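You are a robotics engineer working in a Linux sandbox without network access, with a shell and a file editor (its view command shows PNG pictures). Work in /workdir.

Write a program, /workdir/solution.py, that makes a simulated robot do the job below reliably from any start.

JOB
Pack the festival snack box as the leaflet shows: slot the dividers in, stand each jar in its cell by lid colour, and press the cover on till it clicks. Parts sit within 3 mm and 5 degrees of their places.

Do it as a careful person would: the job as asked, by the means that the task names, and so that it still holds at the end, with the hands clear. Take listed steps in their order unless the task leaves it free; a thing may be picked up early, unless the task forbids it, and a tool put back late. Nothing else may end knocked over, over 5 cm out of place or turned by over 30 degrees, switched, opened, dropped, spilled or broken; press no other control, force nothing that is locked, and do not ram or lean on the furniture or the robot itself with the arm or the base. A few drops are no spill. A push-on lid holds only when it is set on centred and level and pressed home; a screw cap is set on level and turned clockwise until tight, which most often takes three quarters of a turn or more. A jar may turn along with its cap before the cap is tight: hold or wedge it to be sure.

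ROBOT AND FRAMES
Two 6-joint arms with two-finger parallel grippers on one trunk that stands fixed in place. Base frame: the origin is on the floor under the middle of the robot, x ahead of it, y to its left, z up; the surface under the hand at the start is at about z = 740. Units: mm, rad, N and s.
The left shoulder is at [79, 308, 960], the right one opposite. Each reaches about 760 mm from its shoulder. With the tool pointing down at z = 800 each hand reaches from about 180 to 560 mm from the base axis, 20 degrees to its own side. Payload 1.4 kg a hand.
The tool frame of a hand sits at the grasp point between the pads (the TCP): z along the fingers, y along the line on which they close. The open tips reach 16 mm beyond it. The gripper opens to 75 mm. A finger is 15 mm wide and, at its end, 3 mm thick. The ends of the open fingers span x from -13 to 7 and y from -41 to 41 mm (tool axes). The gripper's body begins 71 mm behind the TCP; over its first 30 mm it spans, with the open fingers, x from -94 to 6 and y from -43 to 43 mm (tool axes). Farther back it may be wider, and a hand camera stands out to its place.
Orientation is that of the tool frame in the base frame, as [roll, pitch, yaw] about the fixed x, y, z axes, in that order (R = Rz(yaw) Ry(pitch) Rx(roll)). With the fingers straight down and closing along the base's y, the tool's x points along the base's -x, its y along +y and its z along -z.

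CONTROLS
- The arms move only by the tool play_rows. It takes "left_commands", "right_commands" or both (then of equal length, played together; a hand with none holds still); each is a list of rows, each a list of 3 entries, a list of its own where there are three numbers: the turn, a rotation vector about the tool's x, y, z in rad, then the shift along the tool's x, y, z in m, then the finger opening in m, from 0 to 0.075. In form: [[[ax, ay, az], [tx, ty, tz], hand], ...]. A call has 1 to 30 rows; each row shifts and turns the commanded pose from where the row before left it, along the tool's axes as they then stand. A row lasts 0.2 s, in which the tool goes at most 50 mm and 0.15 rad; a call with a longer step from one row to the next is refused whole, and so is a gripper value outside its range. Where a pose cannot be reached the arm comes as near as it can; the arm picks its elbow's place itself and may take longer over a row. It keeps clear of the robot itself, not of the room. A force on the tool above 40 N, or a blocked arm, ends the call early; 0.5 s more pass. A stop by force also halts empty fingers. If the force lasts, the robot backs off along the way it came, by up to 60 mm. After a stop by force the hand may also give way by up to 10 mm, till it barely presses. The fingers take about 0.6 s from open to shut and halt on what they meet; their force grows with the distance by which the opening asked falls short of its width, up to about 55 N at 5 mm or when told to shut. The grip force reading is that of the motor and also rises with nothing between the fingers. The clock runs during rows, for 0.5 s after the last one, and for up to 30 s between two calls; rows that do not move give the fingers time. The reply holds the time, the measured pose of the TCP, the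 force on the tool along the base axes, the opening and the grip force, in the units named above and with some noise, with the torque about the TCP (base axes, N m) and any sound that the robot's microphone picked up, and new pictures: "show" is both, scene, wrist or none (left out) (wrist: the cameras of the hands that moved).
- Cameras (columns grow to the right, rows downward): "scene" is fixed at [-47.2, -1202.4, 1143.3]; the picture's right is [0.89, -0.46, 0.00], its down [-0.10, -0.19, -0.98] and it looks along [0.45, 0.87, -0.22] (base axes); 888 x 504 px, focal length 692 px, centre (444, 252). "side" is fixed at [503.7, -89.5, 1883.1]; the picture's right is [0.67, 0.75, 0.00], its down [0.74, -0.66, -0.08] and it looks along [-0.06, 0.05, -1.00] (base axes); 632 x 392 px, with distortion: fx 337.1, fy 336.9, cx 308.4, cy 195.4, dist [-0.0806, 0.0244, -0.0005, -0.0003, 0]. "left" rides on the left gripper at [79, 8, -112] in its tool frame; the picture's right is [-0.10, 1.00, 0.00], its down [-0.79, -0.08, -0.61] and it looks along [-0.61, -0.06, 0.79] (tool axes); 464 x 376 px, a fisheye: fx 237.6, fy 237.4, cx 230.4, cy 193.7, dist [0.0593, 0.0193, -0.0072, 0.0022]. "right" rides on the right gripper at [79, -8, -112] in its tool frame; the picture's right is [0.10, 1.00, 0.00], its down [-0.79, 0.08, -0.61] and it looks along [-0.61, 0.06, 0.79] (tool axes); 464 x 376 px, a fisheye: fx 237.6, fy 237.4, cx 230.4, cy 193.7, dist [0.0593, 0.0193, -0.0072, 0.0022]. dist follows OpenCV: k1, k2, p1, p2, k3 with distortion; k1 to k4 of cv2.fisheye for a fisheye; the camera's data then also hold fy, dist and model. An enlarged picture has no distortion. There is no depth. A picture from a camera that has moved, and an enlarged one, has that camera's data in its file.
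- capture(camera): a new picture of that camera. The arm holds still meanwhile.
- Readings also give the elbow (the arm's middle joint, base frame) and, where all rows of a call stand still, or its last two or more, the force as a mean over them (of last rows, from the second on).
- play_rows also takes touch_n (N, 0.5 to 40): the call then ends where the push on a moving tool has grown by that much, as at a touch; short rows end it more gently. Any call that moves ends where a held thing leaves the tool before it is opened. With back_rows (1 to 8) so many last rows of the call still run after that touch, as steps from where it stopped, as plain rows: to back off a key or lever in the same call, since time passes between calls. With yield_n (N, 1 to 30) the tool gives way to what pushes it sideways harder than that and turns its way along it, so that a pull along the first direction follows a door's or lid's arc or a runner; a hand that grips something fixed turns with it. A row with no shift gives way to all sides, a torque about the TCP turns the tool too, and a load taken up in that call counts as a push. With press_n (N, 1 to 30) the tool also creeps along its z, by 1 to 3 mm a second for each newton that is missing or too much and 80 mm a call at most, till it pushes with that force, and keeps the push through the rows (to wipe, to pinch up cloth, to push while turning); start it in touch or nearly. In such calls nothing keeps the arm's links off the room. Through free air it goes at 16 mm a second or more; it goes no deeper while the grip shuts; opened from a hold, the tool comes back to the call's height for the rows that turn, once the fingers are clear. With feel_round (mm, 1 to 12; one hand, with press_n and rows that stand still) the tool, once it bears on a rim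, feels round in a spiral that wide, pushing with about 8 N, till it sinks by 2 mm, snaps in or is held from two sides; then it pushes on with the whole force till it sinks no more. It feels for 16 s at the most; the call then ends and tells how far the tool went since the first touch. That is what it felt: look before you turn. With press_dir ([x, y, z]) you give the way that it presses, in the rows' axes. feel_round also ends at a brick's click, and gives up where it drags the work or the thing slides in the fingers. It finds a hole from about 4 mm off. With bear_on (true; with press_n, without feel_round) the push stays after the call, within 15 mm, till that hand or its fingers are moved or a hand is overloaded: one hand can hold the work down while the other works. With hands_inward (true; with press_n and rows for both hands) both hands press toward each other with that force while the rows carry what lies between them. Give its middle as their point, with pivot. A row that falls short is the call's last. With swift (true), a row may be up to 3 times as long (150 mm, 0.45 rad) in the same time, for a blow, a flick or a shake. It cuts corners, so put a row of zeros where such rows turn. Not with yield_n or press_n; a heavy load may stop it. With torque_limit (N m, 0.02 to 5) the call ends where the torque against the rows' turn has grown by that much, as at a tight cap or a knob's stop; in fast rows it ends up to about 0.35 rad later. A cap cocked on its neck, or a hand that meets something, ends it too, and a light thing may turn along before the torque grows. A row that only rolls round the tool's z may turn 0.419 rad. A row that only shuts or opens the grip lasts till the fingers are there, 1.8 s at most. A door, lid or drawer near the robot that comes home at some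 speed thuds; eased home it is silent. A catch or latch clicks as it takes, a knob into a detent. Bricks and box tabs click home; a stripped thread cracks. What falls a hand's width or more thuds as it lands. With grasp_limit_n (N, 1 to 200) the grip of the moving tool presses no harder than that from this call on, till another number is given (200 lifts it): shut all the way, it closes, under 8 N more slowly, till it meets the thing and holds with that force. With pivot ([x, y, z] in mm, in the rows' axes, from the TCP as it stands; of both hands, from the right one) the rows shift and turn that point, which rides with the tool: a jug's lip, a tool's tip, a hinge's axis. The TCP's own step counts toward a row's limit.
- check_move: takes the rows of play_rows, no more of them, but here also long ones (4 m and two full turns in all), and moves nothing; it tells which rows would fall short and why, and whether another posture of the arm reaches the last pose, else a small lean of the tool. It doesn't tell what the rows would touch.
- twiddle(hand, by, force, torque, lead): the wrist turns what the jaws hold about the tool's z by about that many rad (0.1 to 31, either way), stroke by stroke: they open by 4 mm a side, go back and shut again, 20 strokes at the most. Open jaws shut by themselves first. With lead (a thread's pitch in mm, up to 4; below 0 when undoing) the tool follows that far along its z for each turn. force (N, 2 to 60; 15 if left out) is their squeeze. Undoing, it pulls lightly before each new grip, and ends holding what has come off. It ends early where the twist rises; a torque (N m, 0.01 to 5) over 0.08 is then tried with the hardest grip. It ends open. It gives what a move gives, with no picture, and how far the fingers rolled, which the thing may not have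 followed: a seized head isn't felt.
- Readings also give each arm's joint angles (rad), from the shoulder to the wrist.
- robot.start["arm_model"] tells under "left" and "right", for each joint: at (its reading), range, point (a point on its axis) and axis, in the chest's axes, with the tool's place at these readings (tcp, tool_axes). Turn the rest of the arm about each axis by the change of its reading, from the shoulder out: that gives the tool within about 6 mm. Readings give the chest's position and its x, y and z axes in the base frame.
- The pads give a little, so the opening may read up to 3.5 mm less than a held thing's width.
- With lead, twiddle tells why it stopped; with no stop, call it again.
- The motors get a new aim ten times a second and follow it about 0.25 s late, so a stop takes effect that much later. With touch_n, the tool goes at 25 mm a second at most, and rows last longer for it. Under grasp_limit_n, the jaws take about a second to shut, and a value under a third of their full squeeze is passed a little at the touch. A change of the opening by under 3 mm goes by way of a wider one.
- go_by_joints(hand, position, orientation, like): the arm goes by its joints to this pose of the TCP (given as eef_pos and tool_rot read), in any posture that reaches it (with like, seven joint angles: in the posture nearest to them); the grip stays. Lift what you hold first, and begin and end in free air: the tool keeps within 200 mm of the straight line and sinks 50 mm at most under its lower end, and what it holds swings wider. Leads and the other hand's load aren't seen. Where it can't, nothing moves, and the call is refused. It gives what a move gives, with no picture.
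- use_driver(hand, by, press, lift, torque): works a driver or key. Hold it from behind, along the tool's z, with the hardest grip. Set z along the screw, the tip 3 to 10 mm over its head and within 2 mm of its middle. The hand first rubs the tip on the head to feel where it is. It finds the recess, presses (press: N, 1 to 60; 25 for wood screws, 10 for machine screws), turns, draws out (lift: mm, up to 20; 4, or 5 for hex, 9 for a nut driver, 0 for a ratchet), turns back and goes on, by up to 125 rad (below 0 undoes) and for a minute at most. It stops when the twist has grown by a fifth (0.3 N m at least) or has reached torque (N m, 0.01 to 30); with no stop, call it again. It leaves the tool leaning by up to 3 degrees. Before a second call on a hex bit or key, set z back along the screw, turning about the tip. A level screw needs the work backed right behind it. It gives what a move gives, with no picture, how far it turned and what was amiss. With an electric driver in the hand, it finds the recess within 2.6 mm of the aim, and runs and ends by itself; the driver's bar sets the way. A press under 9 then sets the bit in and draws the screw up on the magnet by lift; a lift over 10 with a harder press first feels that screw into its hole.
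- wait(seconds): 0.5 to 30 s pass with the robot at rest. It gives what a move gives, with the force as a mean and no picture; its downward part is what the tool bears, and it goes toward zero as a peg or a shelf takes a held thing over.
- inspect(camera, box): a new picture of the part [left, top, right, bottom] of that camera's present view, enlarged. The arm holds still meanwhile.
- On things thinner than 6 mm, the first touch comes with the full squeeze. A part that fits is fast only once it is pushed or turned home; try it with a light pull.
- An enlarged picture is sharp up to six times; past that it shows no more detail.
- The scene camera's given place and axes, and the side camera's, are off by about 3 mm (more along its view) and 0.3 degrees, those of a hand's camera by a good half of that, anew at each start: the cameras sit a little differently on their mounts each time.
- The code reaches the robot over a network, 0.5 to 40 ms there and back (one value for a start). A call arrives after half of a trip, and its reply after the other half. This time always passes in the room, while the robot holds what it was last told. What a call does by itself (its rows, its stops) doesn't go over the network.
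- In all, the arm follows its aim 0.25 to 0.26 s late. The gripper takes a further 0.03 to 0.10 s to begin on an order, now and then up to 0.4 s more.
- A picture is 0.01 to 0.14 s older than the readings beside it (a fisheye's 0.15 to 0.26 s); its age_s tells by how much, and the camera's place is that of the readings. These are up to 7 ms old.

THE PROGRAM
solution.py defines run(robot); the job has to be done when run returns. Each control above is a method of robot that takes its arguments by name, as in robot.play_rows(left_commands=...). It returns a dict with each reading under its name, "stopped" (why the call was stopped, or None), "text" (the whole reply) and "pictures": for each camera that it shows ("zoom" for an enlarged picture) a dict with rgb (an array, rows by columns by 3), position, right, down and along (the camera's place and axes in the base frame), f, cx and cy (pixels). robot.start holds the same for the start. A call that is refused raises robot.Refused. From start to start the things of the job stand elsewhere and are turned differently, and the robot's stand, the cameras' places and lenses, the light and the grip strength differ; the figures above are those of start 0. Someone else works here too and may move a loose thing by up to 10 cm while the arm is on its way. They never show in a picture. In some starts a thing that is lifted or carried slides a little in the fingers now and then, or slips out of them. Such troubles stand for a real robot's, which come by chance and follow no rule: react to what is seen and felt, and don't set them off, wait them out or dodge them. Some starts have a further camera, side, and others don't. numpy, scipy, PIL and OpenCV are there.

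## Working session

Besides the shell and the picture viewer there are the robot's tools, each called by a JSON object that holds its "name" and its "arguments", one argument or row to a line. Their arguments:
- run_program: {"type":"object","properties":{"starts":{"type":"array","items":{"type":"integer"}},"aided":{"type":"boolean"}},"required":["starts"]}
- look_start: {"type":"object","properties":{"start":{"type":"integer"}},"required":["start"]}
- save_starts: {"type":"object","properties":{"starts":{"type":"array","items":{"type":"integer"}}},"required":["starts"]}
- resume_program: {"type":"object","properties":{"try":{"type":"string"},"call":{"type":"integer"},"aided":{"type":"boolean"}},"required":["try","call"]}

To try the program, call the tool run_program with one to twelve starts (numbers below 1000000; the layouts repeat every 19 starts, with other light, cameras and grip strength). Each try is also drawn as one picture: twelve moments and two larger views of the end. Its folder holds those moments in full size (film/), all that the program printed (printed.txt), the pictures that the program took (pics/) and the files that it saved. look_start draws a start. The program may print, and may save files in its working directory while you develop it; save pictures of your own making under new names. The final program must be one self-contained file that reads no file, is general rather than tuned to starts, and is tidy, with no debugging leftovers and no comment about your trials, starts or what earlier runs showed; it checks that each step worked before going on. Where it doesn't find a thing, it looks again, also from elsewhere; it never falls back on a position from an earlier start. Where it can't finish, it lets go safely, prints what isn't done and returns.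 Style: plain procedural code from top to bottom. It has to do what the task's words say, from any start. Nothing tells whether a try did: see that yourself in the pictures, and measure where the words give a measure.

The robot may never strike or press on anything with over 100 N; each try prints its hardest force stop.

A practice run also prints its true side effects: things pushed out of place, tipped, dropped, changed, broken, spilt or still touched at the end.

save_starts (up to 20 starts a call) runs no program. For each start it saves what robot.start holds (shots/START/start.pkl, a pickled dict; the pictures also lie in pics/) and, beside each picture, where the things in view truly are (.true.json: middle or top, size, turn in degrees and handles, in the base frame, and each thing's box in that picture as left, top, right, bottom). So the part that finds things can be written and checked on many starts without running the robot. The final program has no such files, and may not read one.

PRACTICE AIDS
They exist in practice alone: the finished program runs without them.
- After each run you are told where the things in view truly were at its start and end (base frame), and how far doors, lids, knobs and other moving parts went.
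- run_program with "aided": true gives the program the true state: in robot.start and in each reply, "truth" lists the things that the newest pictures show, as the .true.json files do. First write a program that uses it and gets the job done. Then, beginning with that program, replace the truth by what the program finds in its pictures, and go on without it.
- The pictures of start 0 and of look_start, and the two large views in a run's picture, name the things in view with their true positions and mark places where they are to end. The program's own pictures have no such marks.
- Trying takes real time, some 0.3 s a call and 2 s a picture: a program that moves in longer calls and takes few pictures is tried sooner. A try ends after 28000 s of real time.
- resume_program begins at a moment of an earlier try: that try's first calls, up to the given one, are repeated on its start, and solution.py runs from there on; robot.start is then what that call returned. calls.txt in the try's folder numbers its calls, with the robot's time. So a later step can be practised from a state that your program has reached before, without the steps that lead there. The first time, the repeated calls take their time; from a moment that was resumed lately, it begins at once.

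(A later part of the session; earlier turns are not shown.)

```bash
cd /workdir; cat src/p8*; cat my/dev.py
```

```text
# ---------------------------------------------------------------- taking and putting

def attach(w, name, hand):
    """From now on the part rides with the tool; the pads have centred it and set it straight between them."""
    arm, kind = w['arm'][hand], w['kind'][name]
    T, H = relate(w, hand, name)
    held = np.where(arm['grip']['closing'], apply(arm['grip']['tool'], PAD), apply(inv(T), PAD))
    swing = Rotation.align_vectors([0, 1, 0], T[:3, :3] @ (T[1, :3] * arm['grip']['closing']))[0]
    R = swing.as_matrix() @ T[:3, :3]
    T = frame(R, apply(T, held) * [1, 0, 1] - R @ held)
    A = adjoint(inv(T) @ shift(*PAD))
    turn = 0.012 if kind in HALF_LENGTH else 0.02
    sigma = np.hypot([0.7, 0.3, 0.7, turn, turn, turn], swing.magnitude() * np.array([5, 0, 6, 0, 0.15, 0]))
    set_state(w, name, T, sigma, hand, A @ np.diag([1, 0, 1, 0, 1, 0]) @ np.linalg.inv(A) @ H)
    arm.update(holds=name, weight=WEIGHT[kind])


def take(w, plan):
    """Picks a part up. False if things are not where the grasp was planned for, or the part is not in the fingers."""
    name, hand, grasp = plan['name'], plan['hand'], plan['take']
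    arm, known = w['arm'][hand], {other: pose(w, other) for other in w['kind']}
    on_part, pads = inv(known[name]) @ grasp['tool'], PAD + corners((-20, 20), (0,), (0,))
    park(w, OTHER[hand])
    arm.update(gap=75.0, grip=plan['grip'])
    travel(w, hand, backed(grasp['tool'], 55))
    if name not in look(w, hand)['seen'] or any(has_moved(w, other, T) for other, T in known.items()):
        return False
    arm['gap'] = grasp['gap']
    move(w, hand, pose(w, name) @ on_part)
    settle(w, hand, pose(w, name) @ on_part, pads, 2.0)
    if name not in look(w, hand)['missed'] and not has_moved(w, name, known[name]):
        settle(w, hand, pose(w, name) @ on_part, pads, 2.0)
        if grasp['on_board']:
            push(w, hand, [3, 6, 8])
        set_gap(w, hand, 0.0)
        if max(arm['grip']['width'] - 5, 0.9) < arm['width'] < arm['grip']['width'] + 3:
            attach(w, name, hand)
            return True
        set_gap(w, hand, grasp['gap'])
    move(w, hand, backed(pose(w, hand), 55))
    return False


def has_moved(w, name, T):
    return name not in w['kind'] or length((pose(w, name) - T)[:3, 3]) > 12


def let_go(w, hand, place, sigma):
    """Opens the fingers and rises; the part is then expected at this place. sigma is along the part, across it and up."""
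    arm = w['arm'][hand]
    set_resting(w, arm['holds'], pose(w, 'box') @ place, sigma)
    arm.update(holds=None, weight=0.0)
    set_gap(w, hand, arm['grip']['gap'])
    move(w, hand, backed(pose(w, hand), 55))


def turned_for(w, hand, place, tool):
    """The place for the held part, turned by the part's symmetry so that the tool gets the planned heading."""
    name = w['arm'][hand]['holds']
    turn = yaw_of(inv(pose(w, 'box') @ place) @ tool @ w['value'][name])
    return place @ shift(yaw=turn if w['kind'][name] in COLOURS else np.pi * np.round(turn / np.pi))


def tool_for(w, hand, place, height=0.0):
    return shift(z=height) @ pose(w, 'box') @ place @ inv(w['value'][w['arm'][hand]['holds']])


def look_with_both(w, hand, name, watched):
    """Whether the hand's own camera or that of the watching hand finds the part."""
    seen = look(w, hand)['seen']
    if watched and name in w['kind']:
        seen |= look(w, OTHER[hand], pose(w, name)[:3, 3], 85)['seen']
    return name in seen and name in w['kind']


def line_up(w, hand, place, height, within, watched=False):
    """Holds the part at this height above its place, until the pictures show it there."""
    name = w['arm'][hand]['holds']
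    feet = FEET[w['kind'][name]]
    for _ in range(4):
        look_with_both(w, hand, name, watched)
        sideways, up = misfit(place_of(w, name), shift(z=height) @ place, feet)
        if sideways < within + 0.4 and up < 4:
            return True
        settle(w, hand, tool_for(w, hand, place, height), apply(w['value'][name], feet), within)
    return False


def push(w, hand, forces):
    """Bears lightly down through the pads, a row for each force. Each joint is led by its share."""
    q = w['arm'][hand]['q']
    return play(w, hand, [q - force * jacobian(hand, q, PAD)[2] / STIFFNESS for force in forces])


def ease_in(w, hand, goal):
    """Lowers the held part lightly onto its opening; a fading wiggle then finds the way in."""
    path = leg(w, hand, pose(w, hand), goal, 5)
    follow(w, hand, path + path[-1:] * 16, np.r_[np.zeros(len(path)), np.linspace(5, 1.5, 16)])


def off_by(w, name, place):
    """How far a part is beside or above its place: a jar by the ends of its axis, other parts by their worst corner."""
    T = inv(place) @ place_of(w, name)
    points = corners((0,), (0,), (0, JAR[1])) if w['kind'][name] in COLOURS else FEET[w['kind'][name]]
    miss = apply(T @ shift(yaw=np.pi * np.round(yaw_of(T) / np.pi)), points) - points
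    return max(length(miss[:, :2], 1).max(), miss[:, 2].max()) if T[2, 2] > 0.99 else np.inf


def is_in_place(w, hand, name, place, within, watched=False):
    """Whether the pictures show the part in its place. In doubt the hand also looks from other sides."""
    seen = look_with_both(w, hand, name, watched)
    for turn in (0.6, -0.6):
        if name in w['kind'] and not (seen and off_by(w, name, place) < within):
            pic = view(w, hand, apply(pose(w, name), [0, 0, 30]), 220, turn)
            seen = seen or pic and name in pic['seen']
    return seen and name in w['kind'] and off_by(w, name, place) < within


def set_down(w, hand, place, within):
    name = w['arm'][hand]['holds']
    travel(w, hand, tool_for(w, hand, place, 45))
    line_up(w, hand, place, 45, 4.0)
    move(w, hand, tool_for(w, hand, place, 3.5), 8)
    line_up(w, hand, place, 3.5, within)
    let_go(w, hand, shift(*(place_of(w, name) - place)[:2, 3]) @ place, [2, 2, 0, 0, 0, 0.02])


def put_jar(w, plan, place):
    set_down(w, plan['hand'], place, 0.9)
    return is_in_place(w, plan['hand'], plan['name'], place, 2.0)


def put_divider(w, plan, place):
    """Slots a divider in. Where the hand can only hold it leaning, it is let go halfway in and slides home."""
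    name, hand = plan['name'], plan['hand']
    lean = np.copysign(plan['put']['lean'], (plan['put']['tool'] @ w['value'][name])[2, 1])
    held = place @ rolled(lean)
    travel(w, hand, tool_for(w, hand, held, 44))
    watched = watch(w, hand, apply(pose(w, 'box') @ place, [0, 0, 30]))
    for _ in range(6):
        loosen(w, name, 0.6 * np.array(SLIDE))
        line_up(w, hand, held, 42, 1.2, watched)
        ease_in(w, hand, tool_for(w, hand, held, 18))
        if misfit(place_of(w, name), held, FEET[w['kind'][name]])[1] < 24:
            break
        move(w, hand, tool_for(w, hand, held, 42), 8)
    else:
        return False
    if not lean:
        move(w, hand, tool_for(w, hand, place, -2), 5, wiggle=1.5)
        push(w, hand, [2, 4, 6, 6, 3, 0])
    let_go(w, hand, place, [0.4, 0.3, 3 if lean else 1, 0.01, 0.01, 0.002])
    return is_in_place(w, hand, name, place, 2.0, watched)


def press(w, hand, force, **options):
    down = -forward(hand, w['arm'][hand]['q'])[2, :3]
    rows = {hand + '_commands': [[[0, 0, 0], [0, 0, 0], 0.0]] * 15}
    note_reply(w, hand, w['robot'].play_rows(**rows, press_n=force, press_dir=down.tolist(), **options))


def press_home(w, hand):
    """Presses on the held cover, harder and harder until it clicks, and eases off again."""
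    for force in (10, 17, 22, 27):
        if force < 20 or 'snap' not in w['heard']:
            press(w, hand, force, bear_on=True)
    press(w, hand, 2)
    reset_commands(w)
    return 'snap' in w['heard']


def put_cover(w, plan, place):
    """Hooks the cover over one corner of the box, draws it against the walls, lays it level and presses it home."""
    name, hand = plan['name'], plan['hand']
    corner = np.array([-1, -SIDE[hand], 0])
    slope = corner * 3.0 / COVER
    tipped = shift(z=BOX[2]) @ frame(rot([-slope[1], slope[0], 0]), 0) @ shift(yaw=yaw_of(place))
    travel(w, hand, tool_for(w, hand, tipped, 40))
    watched = watch(w, hand, apply(pose(w, 'box'), [0, 0, 40]))
    loosen(w, name, [2, 0, 2, 0.02, 0.03, 0.02])
    line_up(w, hand, tipped, 40, 3.0, watched)
    for _ in range(5):
        line_up(w, hand, shift(*2 * corner) @ tipped, 12, 1.2, watched)
        w['heard'] = ''
        move(w, hand, tool_for(w, hand, shift(*2 * corner) @ tipped, -2), 3)
        move(w, hand, tool_for(w, hand, shift(*-5 * corner) @ tipped, -4), 1.5, wiggle=2.0)
        ease_in(w, hand, tool_for(w, hand, shift(*-2 * corner) @ place, -5))
        look_with_both(w, hand, name, watched)
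        if (off_by(w, name, place) < 7.5 or 'snap' in w['heard']) and press_home(w, hand):
            let_go(w, hand, place, [0.7, 0.7, 1.5, 0.01, 0.01, 0.005])
            return is_in_place(w, hand, name, place, 3.0, watched)
        move(w, hand, tool_for(w, hand, tipped, 12), 8)
        loosen(w, name, [2, 0, 2, 0.02, 0.03, 0.02])
    return False


def transfer(w, plan):
    """Takes a part and puts it where the plan says. True once it is in its last place."""
    name, hand = plan['name'], plan['hand']
    kind, source = w['kind'][name], place_of(w, name)
    if not take(w, plan):
        if name in w['kind']:
            loosen(w, name, own_sigma(source, [2, 2, 0, 0, 0, 0.01]))
        return False
    place = turned_for(w, hand, plan['put']['place'], plan['put']['tool'])
    if not plan['put']['last']:
        set_down(w, hand, place, 2.5)
        return False
    done = (put_jar if kind in COLOURS else put_cover if kind == 'cover' else put_divider)(w, plan, place)
    if w['arm'][hand]['holds']:
        set_down(w, hand, source, 1.0)
    return done


# ---------------------------------------------------------------- the job

def pack(w, step):
    """Brings a part to its place in the box, and tries again until the pictures show it there."""
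    for _ in range(12):
        find_parts(w, step['kind'])
        loose = [name for name, kind in w['kind'].items() if kind == step['kind'] and name not in w['packed']]
        on_box = [name for name in loose if np.all(np.abs(place_of(w, name)[:2, 3]) < BOX[:2])]
        plan = plan_transfer(w, on_box or loose, step['place'])
        if plan is None:
            return False
        try:
            if transfer(w, plan):
                w['packed'][plan['name']] = step
                return True
        except Slipped:
            continue
    return False


def undone(w, steps):
    return [step for step in steps if not any(step is done for done in w['packed'].values())]


def check_jars(w):
    """Measures the packed jars afresh. One that has been nudged out of place no longer counts as packed."""
    jars = [name for name, step in w['packed'].items() if step['kind'] in COLOURS]
    for name in jars:
        loosen(w, name, [2, 2, 0, 0, 0, 0])
    seen = set()
    for turn, y in itertools.product((0, 0.6, -0.6), (-PITCH, PITCH)):
        if not turn or any(name not in seen or off_by(w, name, w['packed'][name]['place']) > 2.5 for name in jars):
            point = apply(pose(w, 'box'), [0, y, JAR[1]])
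            pic = view(w, nearer_hand(point), point, 230, turn)
            seen |= pic['seen'] if pic else set()
    for name in jars:
        if name not in seen or off_by(w, name, w['packed'][name]['place']) > 2.5:
            del w['packed'][name]


def steps_of(colours):
    """The leaflet's steps in their order, each with its place in the box."""
    steps = [(f'{which} long divider', 'long', shift(x, 0, FLOOR, np.pi / 2))
             for which, x in (('far', PITCH / 2), ('near', -PITCH / 2))]
    steps += [(f'{which} short divider', 'short', shift(0, y, FLOOR))
              for which, y in (('right', -PITCH), ('middle', 0), ('left', PITCH))]
    steps += [(f'{colour} jar in cell {number + 1}', colour, shift(*CELLS[number], FLOOR))
              for number, colour in enumerate(colours)]
    steps += [('cover', 'cover', shift(z=COVER_SEAT))]
    return [dict(words=words, kind=kind, place=place) for words, kind, place in steps]


def pack_box(w):
    """Does the job as far as it can, and gives what is not done."""
    if not find_box(w):
        return ['everything, as the box was not found']
    colours = read_leaflet(w)
    if colours is None:
        return ['everything, as the leaflet could not be read']
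    steps = steps_of(colours)
    w['wanted'].update({f"{step['kind']} {number}": step['kind'] for number, step in enumerate(steps)})
    find_parts(w)
    note_fixtures(w)
    for _ in range(3):
        if not all(pack(w, step) for step in undone(w, steps[:-1])):
            break
        check_jars(w)
        if not undone(w, steps[:-1]):
            pack(w, steps[-1])
            break
    return [step['words'] for step in undone(w, steps)]


def run(robot):
    w = new_world(robot)
    not_done = pack_box(w)
    for hand in HANDS:
        park(w, hand)
    print('Not done: ' + '; '.join(not_done) + '.' if not_done else 'The box is packed and its cover has clicked.')


# ======== development only: tracing
import os,pickle,time,inspect as _insp,traceback
np.set_printoptions(precision=1,suppress=True,linewidth=250)
_T=dict(n=0,f=None,truth=None,t0=time.time(),reply={},clock=0)
def _tr(*a):
    if _T['f'] is None: _T['f']=open('trace.txt','w')
    print(_T['n'],*a,file=_T['f'],flush=True)
def _v(T): d=untwist(T);return f"{d[:3]}{np.degrees(d[3:])}"
class _Robot:
    def __init__(s,r): s.r=r;s.start=r.start;s.Refused=r.Refused
    def __getattr__(s,k):
        def f(**kw):
            _T['n']+=1
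            if k=='play_rows' and _T.get('open_at') is not None:
                rows=[v for x,v in kw.items() if x.endswith('_commands')][0];n=_T.pop('open_at')
                if n>=len(rows): _T['open_at']=n-len(rows)
                else:
                    n=min(n,24);z=[0,0,0];rows[n:]=[[a,t,_T['open_to']/1000] for a,t,g in (rows[n:]+[[z,z,0]]*3)[:3]]+[[z,z,0.0]]*3;_tr('DROPPING in row',n)
            try: r=getattr(s.r,k)(**kw)
            except s.Refused as e: _tr('REFUSED',k,e);raise
            _T['reply']=r;_T['clock']=r.get('clock',_T['clock'])
            if r.get('stopped'): _tr('STOP',r['stopped'])
            if r.get('heard'): _tr('HEARD',r['heard'])
            for l in r['text'].splitlines():
                if 'out of reach' in l: _tr('NOTE',l)
            return r
        return f
def _wrap(name,after=None,before=None):
    f=globals()[name]
    def g(*a,**k):
        b=before(*a,**k) if before else None
        r=f(*a,**k)
        if after: after(r,b,*a,**k)
        return r
    globals()[name]=g
def _snap(w): return pickle.dumps({k:v for k,v in w.items() if k!='robot'})
def _after_look(pic,b,w,hand,*a,**k):
    r=_T['reply'];shot={k:v for k,v in r['pictures']['zoom'].items() if k!='rgb'}
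    with open('snaps.pkl','ab') as f: pickle.dump(dict(n=_T['n'],w=b,hand=hand,shot=shot,truth=r.get('truth')),f)
    s=' '.join(f"{n.replace(' ','')}{'' if ok else '!'}:{f['share']:.2f}/{f['marks']}"+(f"/z{length(f['z']):.0f}" if length(f['z'])>3 else '') for n,ok,f,d in pic.get('fits',[]) if f['marks']>=10 and (not ok or length(f['z'])>3 or n in('box',_T.get('name'))))
    n=_T.get('name')
    if n in w['kind']:
        T=pose(w,n);k=w['kind'][n];c=apply(place_of(w,n),[0,0,26 if k in COLOURS else 14])
        s+=f" | at {c} tilt{np.degrees(T[2,:2])}"
        if _T.get('goal') is not None and length((T-_T['goal'])[:2,3])<20: s+=f" off{(place_of(w,n)-_T['place'])[:3,3]}"
        tr=[t for t in r.get('truth') or [] if 'centre' in t]
        if tr:
            t=min(tr,key=lambda t:length(t['centre']-_T['origin']-c))['centre']-_T['origin']
            if length(t-c)<20 and k!='cover': s+=f" E{c-t}"
        if w['parent'][n]: s+=f" pad{apply(inv(w['value'][n]),PAD)}"
    _tr('look',hand[0],s)
_wrap('look',_after_look,lambda w,*a,**k:_snap(w))
def _after_follow(r,b,w,hand,path,*a,**k):
    T=pose(w,hand);goal=_T['leg'];_tr('move',hand[0],len(path),goal[:3,3].round(),'err',(T-goal)[:3,3],np.degrees(rotvec(T[:3,:3]@goal[:3,:3].T)),'F',w['arm'][hand]['force'].round(),'w',w['arm'][hand]['width'])
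_wrap('follow',_after_follow)
_wrap('leg',lambda r,b,w,hand,start,goal,*a,**k:_T.update(leg=goal))
def _after_play(r,b,w,hand,aims):
    a=w['arm'][hand]
    with open('plays.pkl','ab') as f: pickle.dump(dict(n=_T['n'],hand=hand,q0=b,aims=np.array(aims),q=a['q'],lead=a['lead'],kind=w['kind'].get(a['holds']),weight=a['weight'],force=a['force'],ok=r,by=[f.function for f in _insp.stack(0)[2:9] if f.function!='g']),f)
_wrap('play',_after_play,lambda w,hand,aims:w['arm'][hand]['q'])
_wrap('forget',lambda r,b,w,name:_tr('FORGET',name,w['lost_at'][name]))
_wrap('read_leaflet',lambda r,b,w:_tr('LEAFLET',r and ''.join(c[0] for c in r)))
_wrap('settle',lambda r,b,w,hand,goal,pts,within:_T['n']>b[0] and _tr('settle',hand[0],r,_T['n']-b[0],np.array(b[1]),np.array(misfit(pose(w,hand),goal,pts))),lambda w,hand,goal,pts,within:(_T['n'],misfit(pose(w,hand),goal,pts)))
_wrap('push',lambda r,b,w,hand,forces,*a,**k:_tr('push',max(forces),'d',(pose(w,hand)-b[1])[:3,3],'F',w['arm'][hand]['force']),lambda w,hand,*a,**k:(w['arm'][hand]['q'],pose(w,hand)))
_wrap('set_gap',lambda r,b,w,hand,gap:_tr('gap',gap,w['arm'][hand]['width'],_T['reply'].get(hand+'_grasp_force'),'moved',(pose(w,hand)-b)[:3,3]),lambda w,hand,gap:pose(w,hand))
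_wrap('discover',lambda r,b,w,pic,*a:len(b[0])<len(w['wanted']) and _tr('discover',[(n,pose(w,n)[:2,3].round().tolist()) for n in w['kind'] if n not in b[0]],'rejected',[(n,round(float(f['share']),2),f['count']) for n,ok,f,d in pic.get('fits',[])[b[1]:] if not ok and f['share']>.45],round(time.time()-b[2],1)),lambda w,pic,*a:(set(w['kind']),len(pic.get('fits',[])),time.time()))
def _after_transfer(r,b,w,plan):
    n=plan['name'];_tr('PUT',n,r,'off',n in w['kind'] and (round(off_by(w,n,plan['put']['place']),1),(place_of(w,n)-plan['put']['place'])[:3,3]))
    _T['fails']=_T.get('fails',0)+(not r and plan['put']['last'])
    if _T['fails']>_T.get('most',7): raise SystemExit('dev abort')
_wrap('transfer',_after_transfer)
_wrap('press',lambda r,b,w,hand,force,**k:_tr('press',force,'d',(pose(w,hand)-b)[:3,3],'F',w['arm'][hand]['force']),lambda w,hand,*a,**k:pose(w,hand))
_wrap('plan_transfer',lambda r,b,w,names,place:(r is None or time.time()-b>4) and _tr('PLAN',names,r and r['cost'],round(time.time()-b,1)),lambda *a:time.time())
_wrap('check_jars',lambda r,b,w:_tr('CHECK',{n:(round(float(off_by(w,n,s['place'])),1) if n in w['kind'] else None,) +(() if n in w['packed'] else ('OUT',)) for n,s in b.items()}),lambda w:dict(w['packed']))
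def _before_take(w,plan):
    name,hand,tool=plan['name'],plan['hand'],plan['take']['tool']
    _T['name']=name;_tr('== TAKE',name,hand,tool[:3,3].round(),'cost',round(plan['cost'],1),'lean',plan['take']['lean'],plan['put']['lean'],*([] if plan['put']['last'] else ['STOPOVER',_v(plan['put']['place'])]),'tilt',round(np.degrees(np.arcsin(-tool[2,0]))),'heading',round(np.degrees(np.arctan2(-tool[0,1],tool[1,1]))),'t',_T['clock'])
_wrap('take',lambda r,*a:r is True or _tr('TAKE ->',r),_before_take)
def _before_pack(w,step): kind,place=step['kind'],step['place'];_T['goal']=pose(w,'box')@place;_T['place']=place;_T['w']=w;_tr('==== PACK',kind,place[:2,3],'box',pose(w,'box')[:2,3],round(np.degrees(yaw_of(pose(w,'box'))),2))
_wrap('pack',lambda r,*a:r or _tr('PACK FAILED'),_before_pack)
_run=run
def run(robot):
    pickle.dump(robot.start,open('start.pkl','wb'))
    tr=[t['centre'] for t in robot.start.get('truth') or [] if 'long' in str(t.get('name',t))]
    _T['origin']=np.array(min(tr))+[175,0,-14] if tr else np.zeros(3)
    try: _run(_Robot(robot))
    finally: _tr('END real',round(time.time()-_T['t0']),'cpu',round(time.process_time()))
def _resume(robot,run,n):
    """the world as it was at the look with call number n (before that look was taken in)"""
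    with open(f'/workdir/runs/{run}/snaps.pkl','rb') as f:
        while True:
            s=pickle.load(f)
            if s['n']==n: break
    w=pickle.loads(s['w']);w['robot']=robot;robot.start=pickle.load(open(f'/workdir/runs/{run}/start.pkl','rb'))
    pickle.dump(robot.start,open('start.pkl','wb'));_T['n']=n
    for k,v in new_world(robot).items(): w.setdefault(k,v)
    return w

def _drop_on_next_travel(w,hand,goal,frac):
    here=pose(w,hand);h=travel_height(w,hand,here,goal);a,b=raised(here,h),raised(goal,h)
    _T['open_at']=len(leg(w,hand,here,a,35))+int(frac*len(leg(w,hand,a,b,42,False)))-1;_T['open_to']=w['arm'][hand]['grip']['width']+7
```

```bash
cd /workdir; cat my/fall.py; cat my/x9.py; cat my/ed.py; cat my/plantest.py; sed -n 1,200p my/dbg.py
```

```text
exec(open('/workdir/my/dbg.py').read())
def cases():
    for r in sorted(glob.glob('runs/*/drops.pkl')): yield from drops(r.split('/')[1])
    for r,ns,c,o,tl in (('013_start3',(45,47,49),[314,5,759],[467,0,752],68),('016_start8',(152,154,156),[353,46,753],[467,50,752],90)):
        yield dict(run=r,ns=ns,snaps=[s for s in snaps(r) if s['n'] in ns],name='long 0',kind='long',origin=np.array(o),true=dict(centre=c,yaw=-90,tilt=tl))
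def prep(d):
    pics=[]
    for s in d['snaps']:
        w,pic=load(s);measure_all(w,pic)
        for n in pic['missed']-pic['seen']:
            if w['kind'][n] in COLOURS: del w['kind'][n]
        pic['eye']=pose(w,pic['camera'])@pic['turn'];pic['scene']=scene_of(w,pic);pics.append(pic)
    w['wanted'][d['name']]=d['kind'];w['kind'].pop(d['name'],None)
    return w,pics
def desc(w,k,T): return f"{apply(inv(pose(w,'box'))@T,[0,0,26 if k in COLOURS else 14]).round()} y{np.degrees(yaw_of(T)):.0f} t{np.degrees(np.arccos(T[2,2])):.0f}"
if __name__=='__main__':
  ims=[]
  for i,d in enumerate(cases()):
    if not (d['kind'] in sys.argv[1:] or str(i) in sys.argv[1:]): continue
    w,pics=prep(d);t0=time.time();R=discover_fallen(w,pics,d['name']);t=d['true'];k=d['kind']
    print(i,d['run'][4:],k,'TRUE',t and f"{np.array(t['centre'])-d['origin']} y{t['yaw']:.0f} t{t['tilt']}",round(time.time()-t0),'s',end=' ')
    shown=[]
    for m,sh,c,T,dbg in R:
        if len(shown)<2 and all(length((T-U)[:3,3])>6 for U in shown): shown.append(T);print(f"| {m:.2f} {sh:.2f}/{c} {desc(w,k,T)}",end=' ')
    print(flush=True)
    for j,pic in enumerate(pics): pic['fits']=[('',True,0,R[0][4][j])] if R else [];ims.append(draw(pic,str(i),1.3))
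  if sys.argv[1].isdigit(): mont(ims,3)
def _drops(w,steps,jobs,seed):
    rng=np.random.default_rng(seed)
    for i,frac in jobs:
        step=steps[i];loose=[n for n,k in w['kind'].items() if k==step['kind'] and n not in w['packed']]
        plan=plan_transfer(w,loose,step['place']) if loose else None
        if not plan or not take(w,plan): continue
        hand,name=plan['hand'],plan['name'];place=turned_for(w,hand,plan['put']['place'],plan['put']['tool']);goal=tool_for(w,hand,place,45)
        _drop_on_next_travel(w,hand,goal,frac+rng.uniform(-.1,.1))
        try: travel(w,hand,goal)
        except Slipped: pass
        if w['arm'][hand]['holds']:
            _tr('NOT DROPPED');w['arm'][hand].update(holds=None,weight=0);forget(w,name);set_gap(w,hand,70)
        T=pose(w,name);del w['wanted'][name];pt=w['lost_at'][name];ns=[]
        for turn,tilt in ((0,0),(.7,.3),(-.7,.3)):
            if view(w,nearer_hand(pt),pt,290,turn,tilt): ns.append(_T['n'])
        with open('drops.pkl','ab') as f: pickle.dump(dict(name=name,kind=step['kind'],T=T,ns=ns),f)
def _run(robot):
    w=new_world(robot);find_box(w)
    steps=steps_of('blue yellow green red green red red green red green yellow blue'.split())
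    w['wanted'].update({f"{step['kind']} {number}": step['kind'] for number, step in enumerate(steps)})
    find_parts(w);note_fixtures(w)
    _drops(w,steps,[(1,.15),(4,.15),(16,.1),(15,.2),(14,.35),(17,.2),(3,.45),(1,.6),(12,.55),(11,.8),(2,.8),(8,.1)],int(abs(robot.start['left_eef_pos'][0]*10)))
import re,glob
def _file(a):
    fs=[f for f in sorted(glob.glob('/workdir/src/p*.py')) if a in open(f).read()];assert len(fs)==1,(a,fs);return fs[0]
def sub(a,b,p=None):
    p=p or _file(a);s=open(p).read();assert s.count(a)==1,(p,a,s.count(a));open(p,'w').write(s.replace(a,b))
def subf(name,new):
    p=_file('def '+name+'(');s=open(p).read()
    m=re.compile(r'^def '+name+r'\(.*?\n(?=\n\n|\Z)',re.S|re.M).search(s);assert m,name
    open(p,'w').write(s[:m.start()]+new.lstrip('\n')+s[m.end():] if new else s[:m.start()]+s[m.end()+2:])
exec(open('/workdir/my/dbg.py').read())
COL='blue yellow green red green red red green red green yellow blue'.split()
def true_world(s):
    start=pickle.load(open(f'shots/{s}/start.pkl','rb'))
    w=new_world(types.SimpleNamespace(start=start));tr={}
    for f in glob.glob(f'shots/{s}/**/*.true.json',recursive=True):
        J=json.load(open(f));J=J if isinstance(J,list) else J['things']
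        for t in J:
            if t['name'] in KIND: tr[tuple(t['centre'])]=t
    X0=min(k[0] for k,t in tr.items() if t['name']=='long divider')+175;Y0=[k[1] for k,t in tr.items() if t['name']=='long divider'][0]
    for n,k,T in [('box','box',shift(X0,Y0,BOARD)),('cover 1','cover',shift(X0+13,Y0+290,BOARD))]+[(f"{KIND[t['name']]} {i}",KIND[t['name']],shift(c[0],c[1],BOARD,np.pi/2)) for i,(c,t) in enumerate(tr.items())]:
        set_state(w,n,T,[0]*6);w['kind'][n]=k
    note_fixtures(w)
    return w
def descr(w,h,T):
    return f"h{np.degrees(np.arctan2(-T[0,1],T[1,1])):.0f}/t{np.degrees(np.arcsin(-T[2,0])):.0f}/l{np.degrees(np.arcsin(T[2,1])):.0f}/e{np.degrees(joints_for(w,h,T)[2]):.0f}"
def sim(w,names,place,long=False):
    out=''
    for _ in range(5):
        p=plan_transfer(w,names,place)
        if p is None: return out+'-NONE',None
        out+=f" {p['hand'][0]}{p['cost']:.1f}"+(f"[{descr(w,p['hand'],p['take']['tool'])} {descr(w,p['hand'],p['put']['tool'])} x{apply(p['grip']['tool'],PAD)[0]:.0f} to{p['put']['place'][:3,3].round()}]" if long else '')
        w['value'][p['name']]=pose(w,'box')@p['put']['place']
        if p['put']['last']: return out,p['name']
    return out+'-LOOP',None
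if __name__=='__main__':
  for s in map(int,sys.argv[1:]):
    w=true_world(s);t0=time.time();out=[]
    for st in steps_of(COL):
        names=[n for n in w['kind'] if w['kind'][n]==st['kind'] and n not in w['packed']]
        if not names: continue
        o,n=sim(w,names,st['place']);out.append(st['kind'][:2]+o)
        if n: w['packed'][n]=st
    print(s,pose(w,'box')[:2,3],round(time.time()-t0),'|'.join(out))
import sys,pickle,time,glob,types,copy,os,json
for _f in sorted(glob.glob('/workdir/src/p*.py')): exec(compile(open(_f).read(),_f,'exec'))
np.set_printoptions(precision=2,suppress=True,linewidth=180)
def draw(pic,txt='',sc=1):
    im=np.ascontiguousarray(pic['rgb'][:,:,::-1].astype(np.uint8))
    if sc!=1: im=cv2.resize(im,None,fx=sc,fy=sc,interpolation=cv2.INTER_CUBIC)
    for name,seen,f,d in pic.get('fits',[]):
        if d is None: continue
        for p,g in zip(*d[:2]): cv2.circle(im,tuple(np.rint(((p+.5)*sc-.5)*16).astype(int)),14,((255,255,0) if seen else (0,0,0)) if g else (255,0,255),-1,cv2.LINE_AA,4)
    cv2.putText(im,txt,(3,im.shape[0]-8),0,.5,(255,255,255),1)
    return im
def mont(ims,cols=4,out='/workdir/my/a.png',sc=1):
    ims=list(ims);h=max(i.shape[0] for i in ims);W=max(i.shape[1] for i in ims)
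    ims=[np.pad(i,((0,h-i.shape[0]),(0,W-i.shape[1]),(0,0))) for i in ims]
    while len(ims)%cols: ims.append(ims[0]*0)
    M=np.vstack([np.hstack(ims[i:i+cols]) for i in range(0,len(ims),cols)])
    cv2.imwrite(out,cv2.resize(M,None,fx=sc,fy=sc,interpolation=cv2.INTER_AREA))
KIND={'long divider':'long','short divider':'short','boondi jar':'blue','laddu jar':'yellow','murukku jar':'green','chegodi jar':'red'}
def snaps(run):
    run=glob.glob(f'/workdir/runs/{run}')[0];start=pickle.load(open(run+'/start.pkl','rb'))
    files=sorted(glob.glob(run+'/pics/*_zoom.png'),key=lambda f:int(os.path.basename(f).split('_')[0]))
    with open(run+'/snaps.pkl','rb') as f:
        for file in files:
            try: s=pickle.load(f)
            except EOFError: return
            s['run']=run;s['file']=file;s['start']=start;yield s
def load(s):
    w=pickle.loads(s['w']);w['robot']=types.SimpleNamespace(start=s['start'])
    f=s['file']
    return w,picture_of(w,s['hand'],dict(s['shot'],rgb=cv2.imread(f)[:,:,::-1]))
def pk(f):
    out=[]
    with open(f,'rb') as h:
        while True:
            try: out.append(pickle.load(h))
            except EOFError: return out
def drops(run):
    S={s['n']:s for s in snaps(run)}
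    for d in pk(f'/workdir/runs/{run}/drops.pkl'):
        d['snaps']=[S[n] for n in d['ns']];d['run']=run
        if not d['ns']: print('no view',run,d['name']);continue
        tr0=d['snaps'][0]['start']['truth'];d['origin']=np.array(min(t['centre'] for t in tr0 if 'long' in t['name']))+[175,0,-14]
        old=[t['centre'] for n,s in S.items() if n<d['ns'][0] for t in s['truth'] if 'centre' in t]+[t['centre'] for t in tr0 if 'centre' in t]
        new=[t for s in d['snaps'] for t in s['truth'] if KIND.get(t['name'])==d['kind'] and min(length(np.array(old)-t['centre'],1))>2.5]
        d['true']=new[-1] if new else None
        yield d
```

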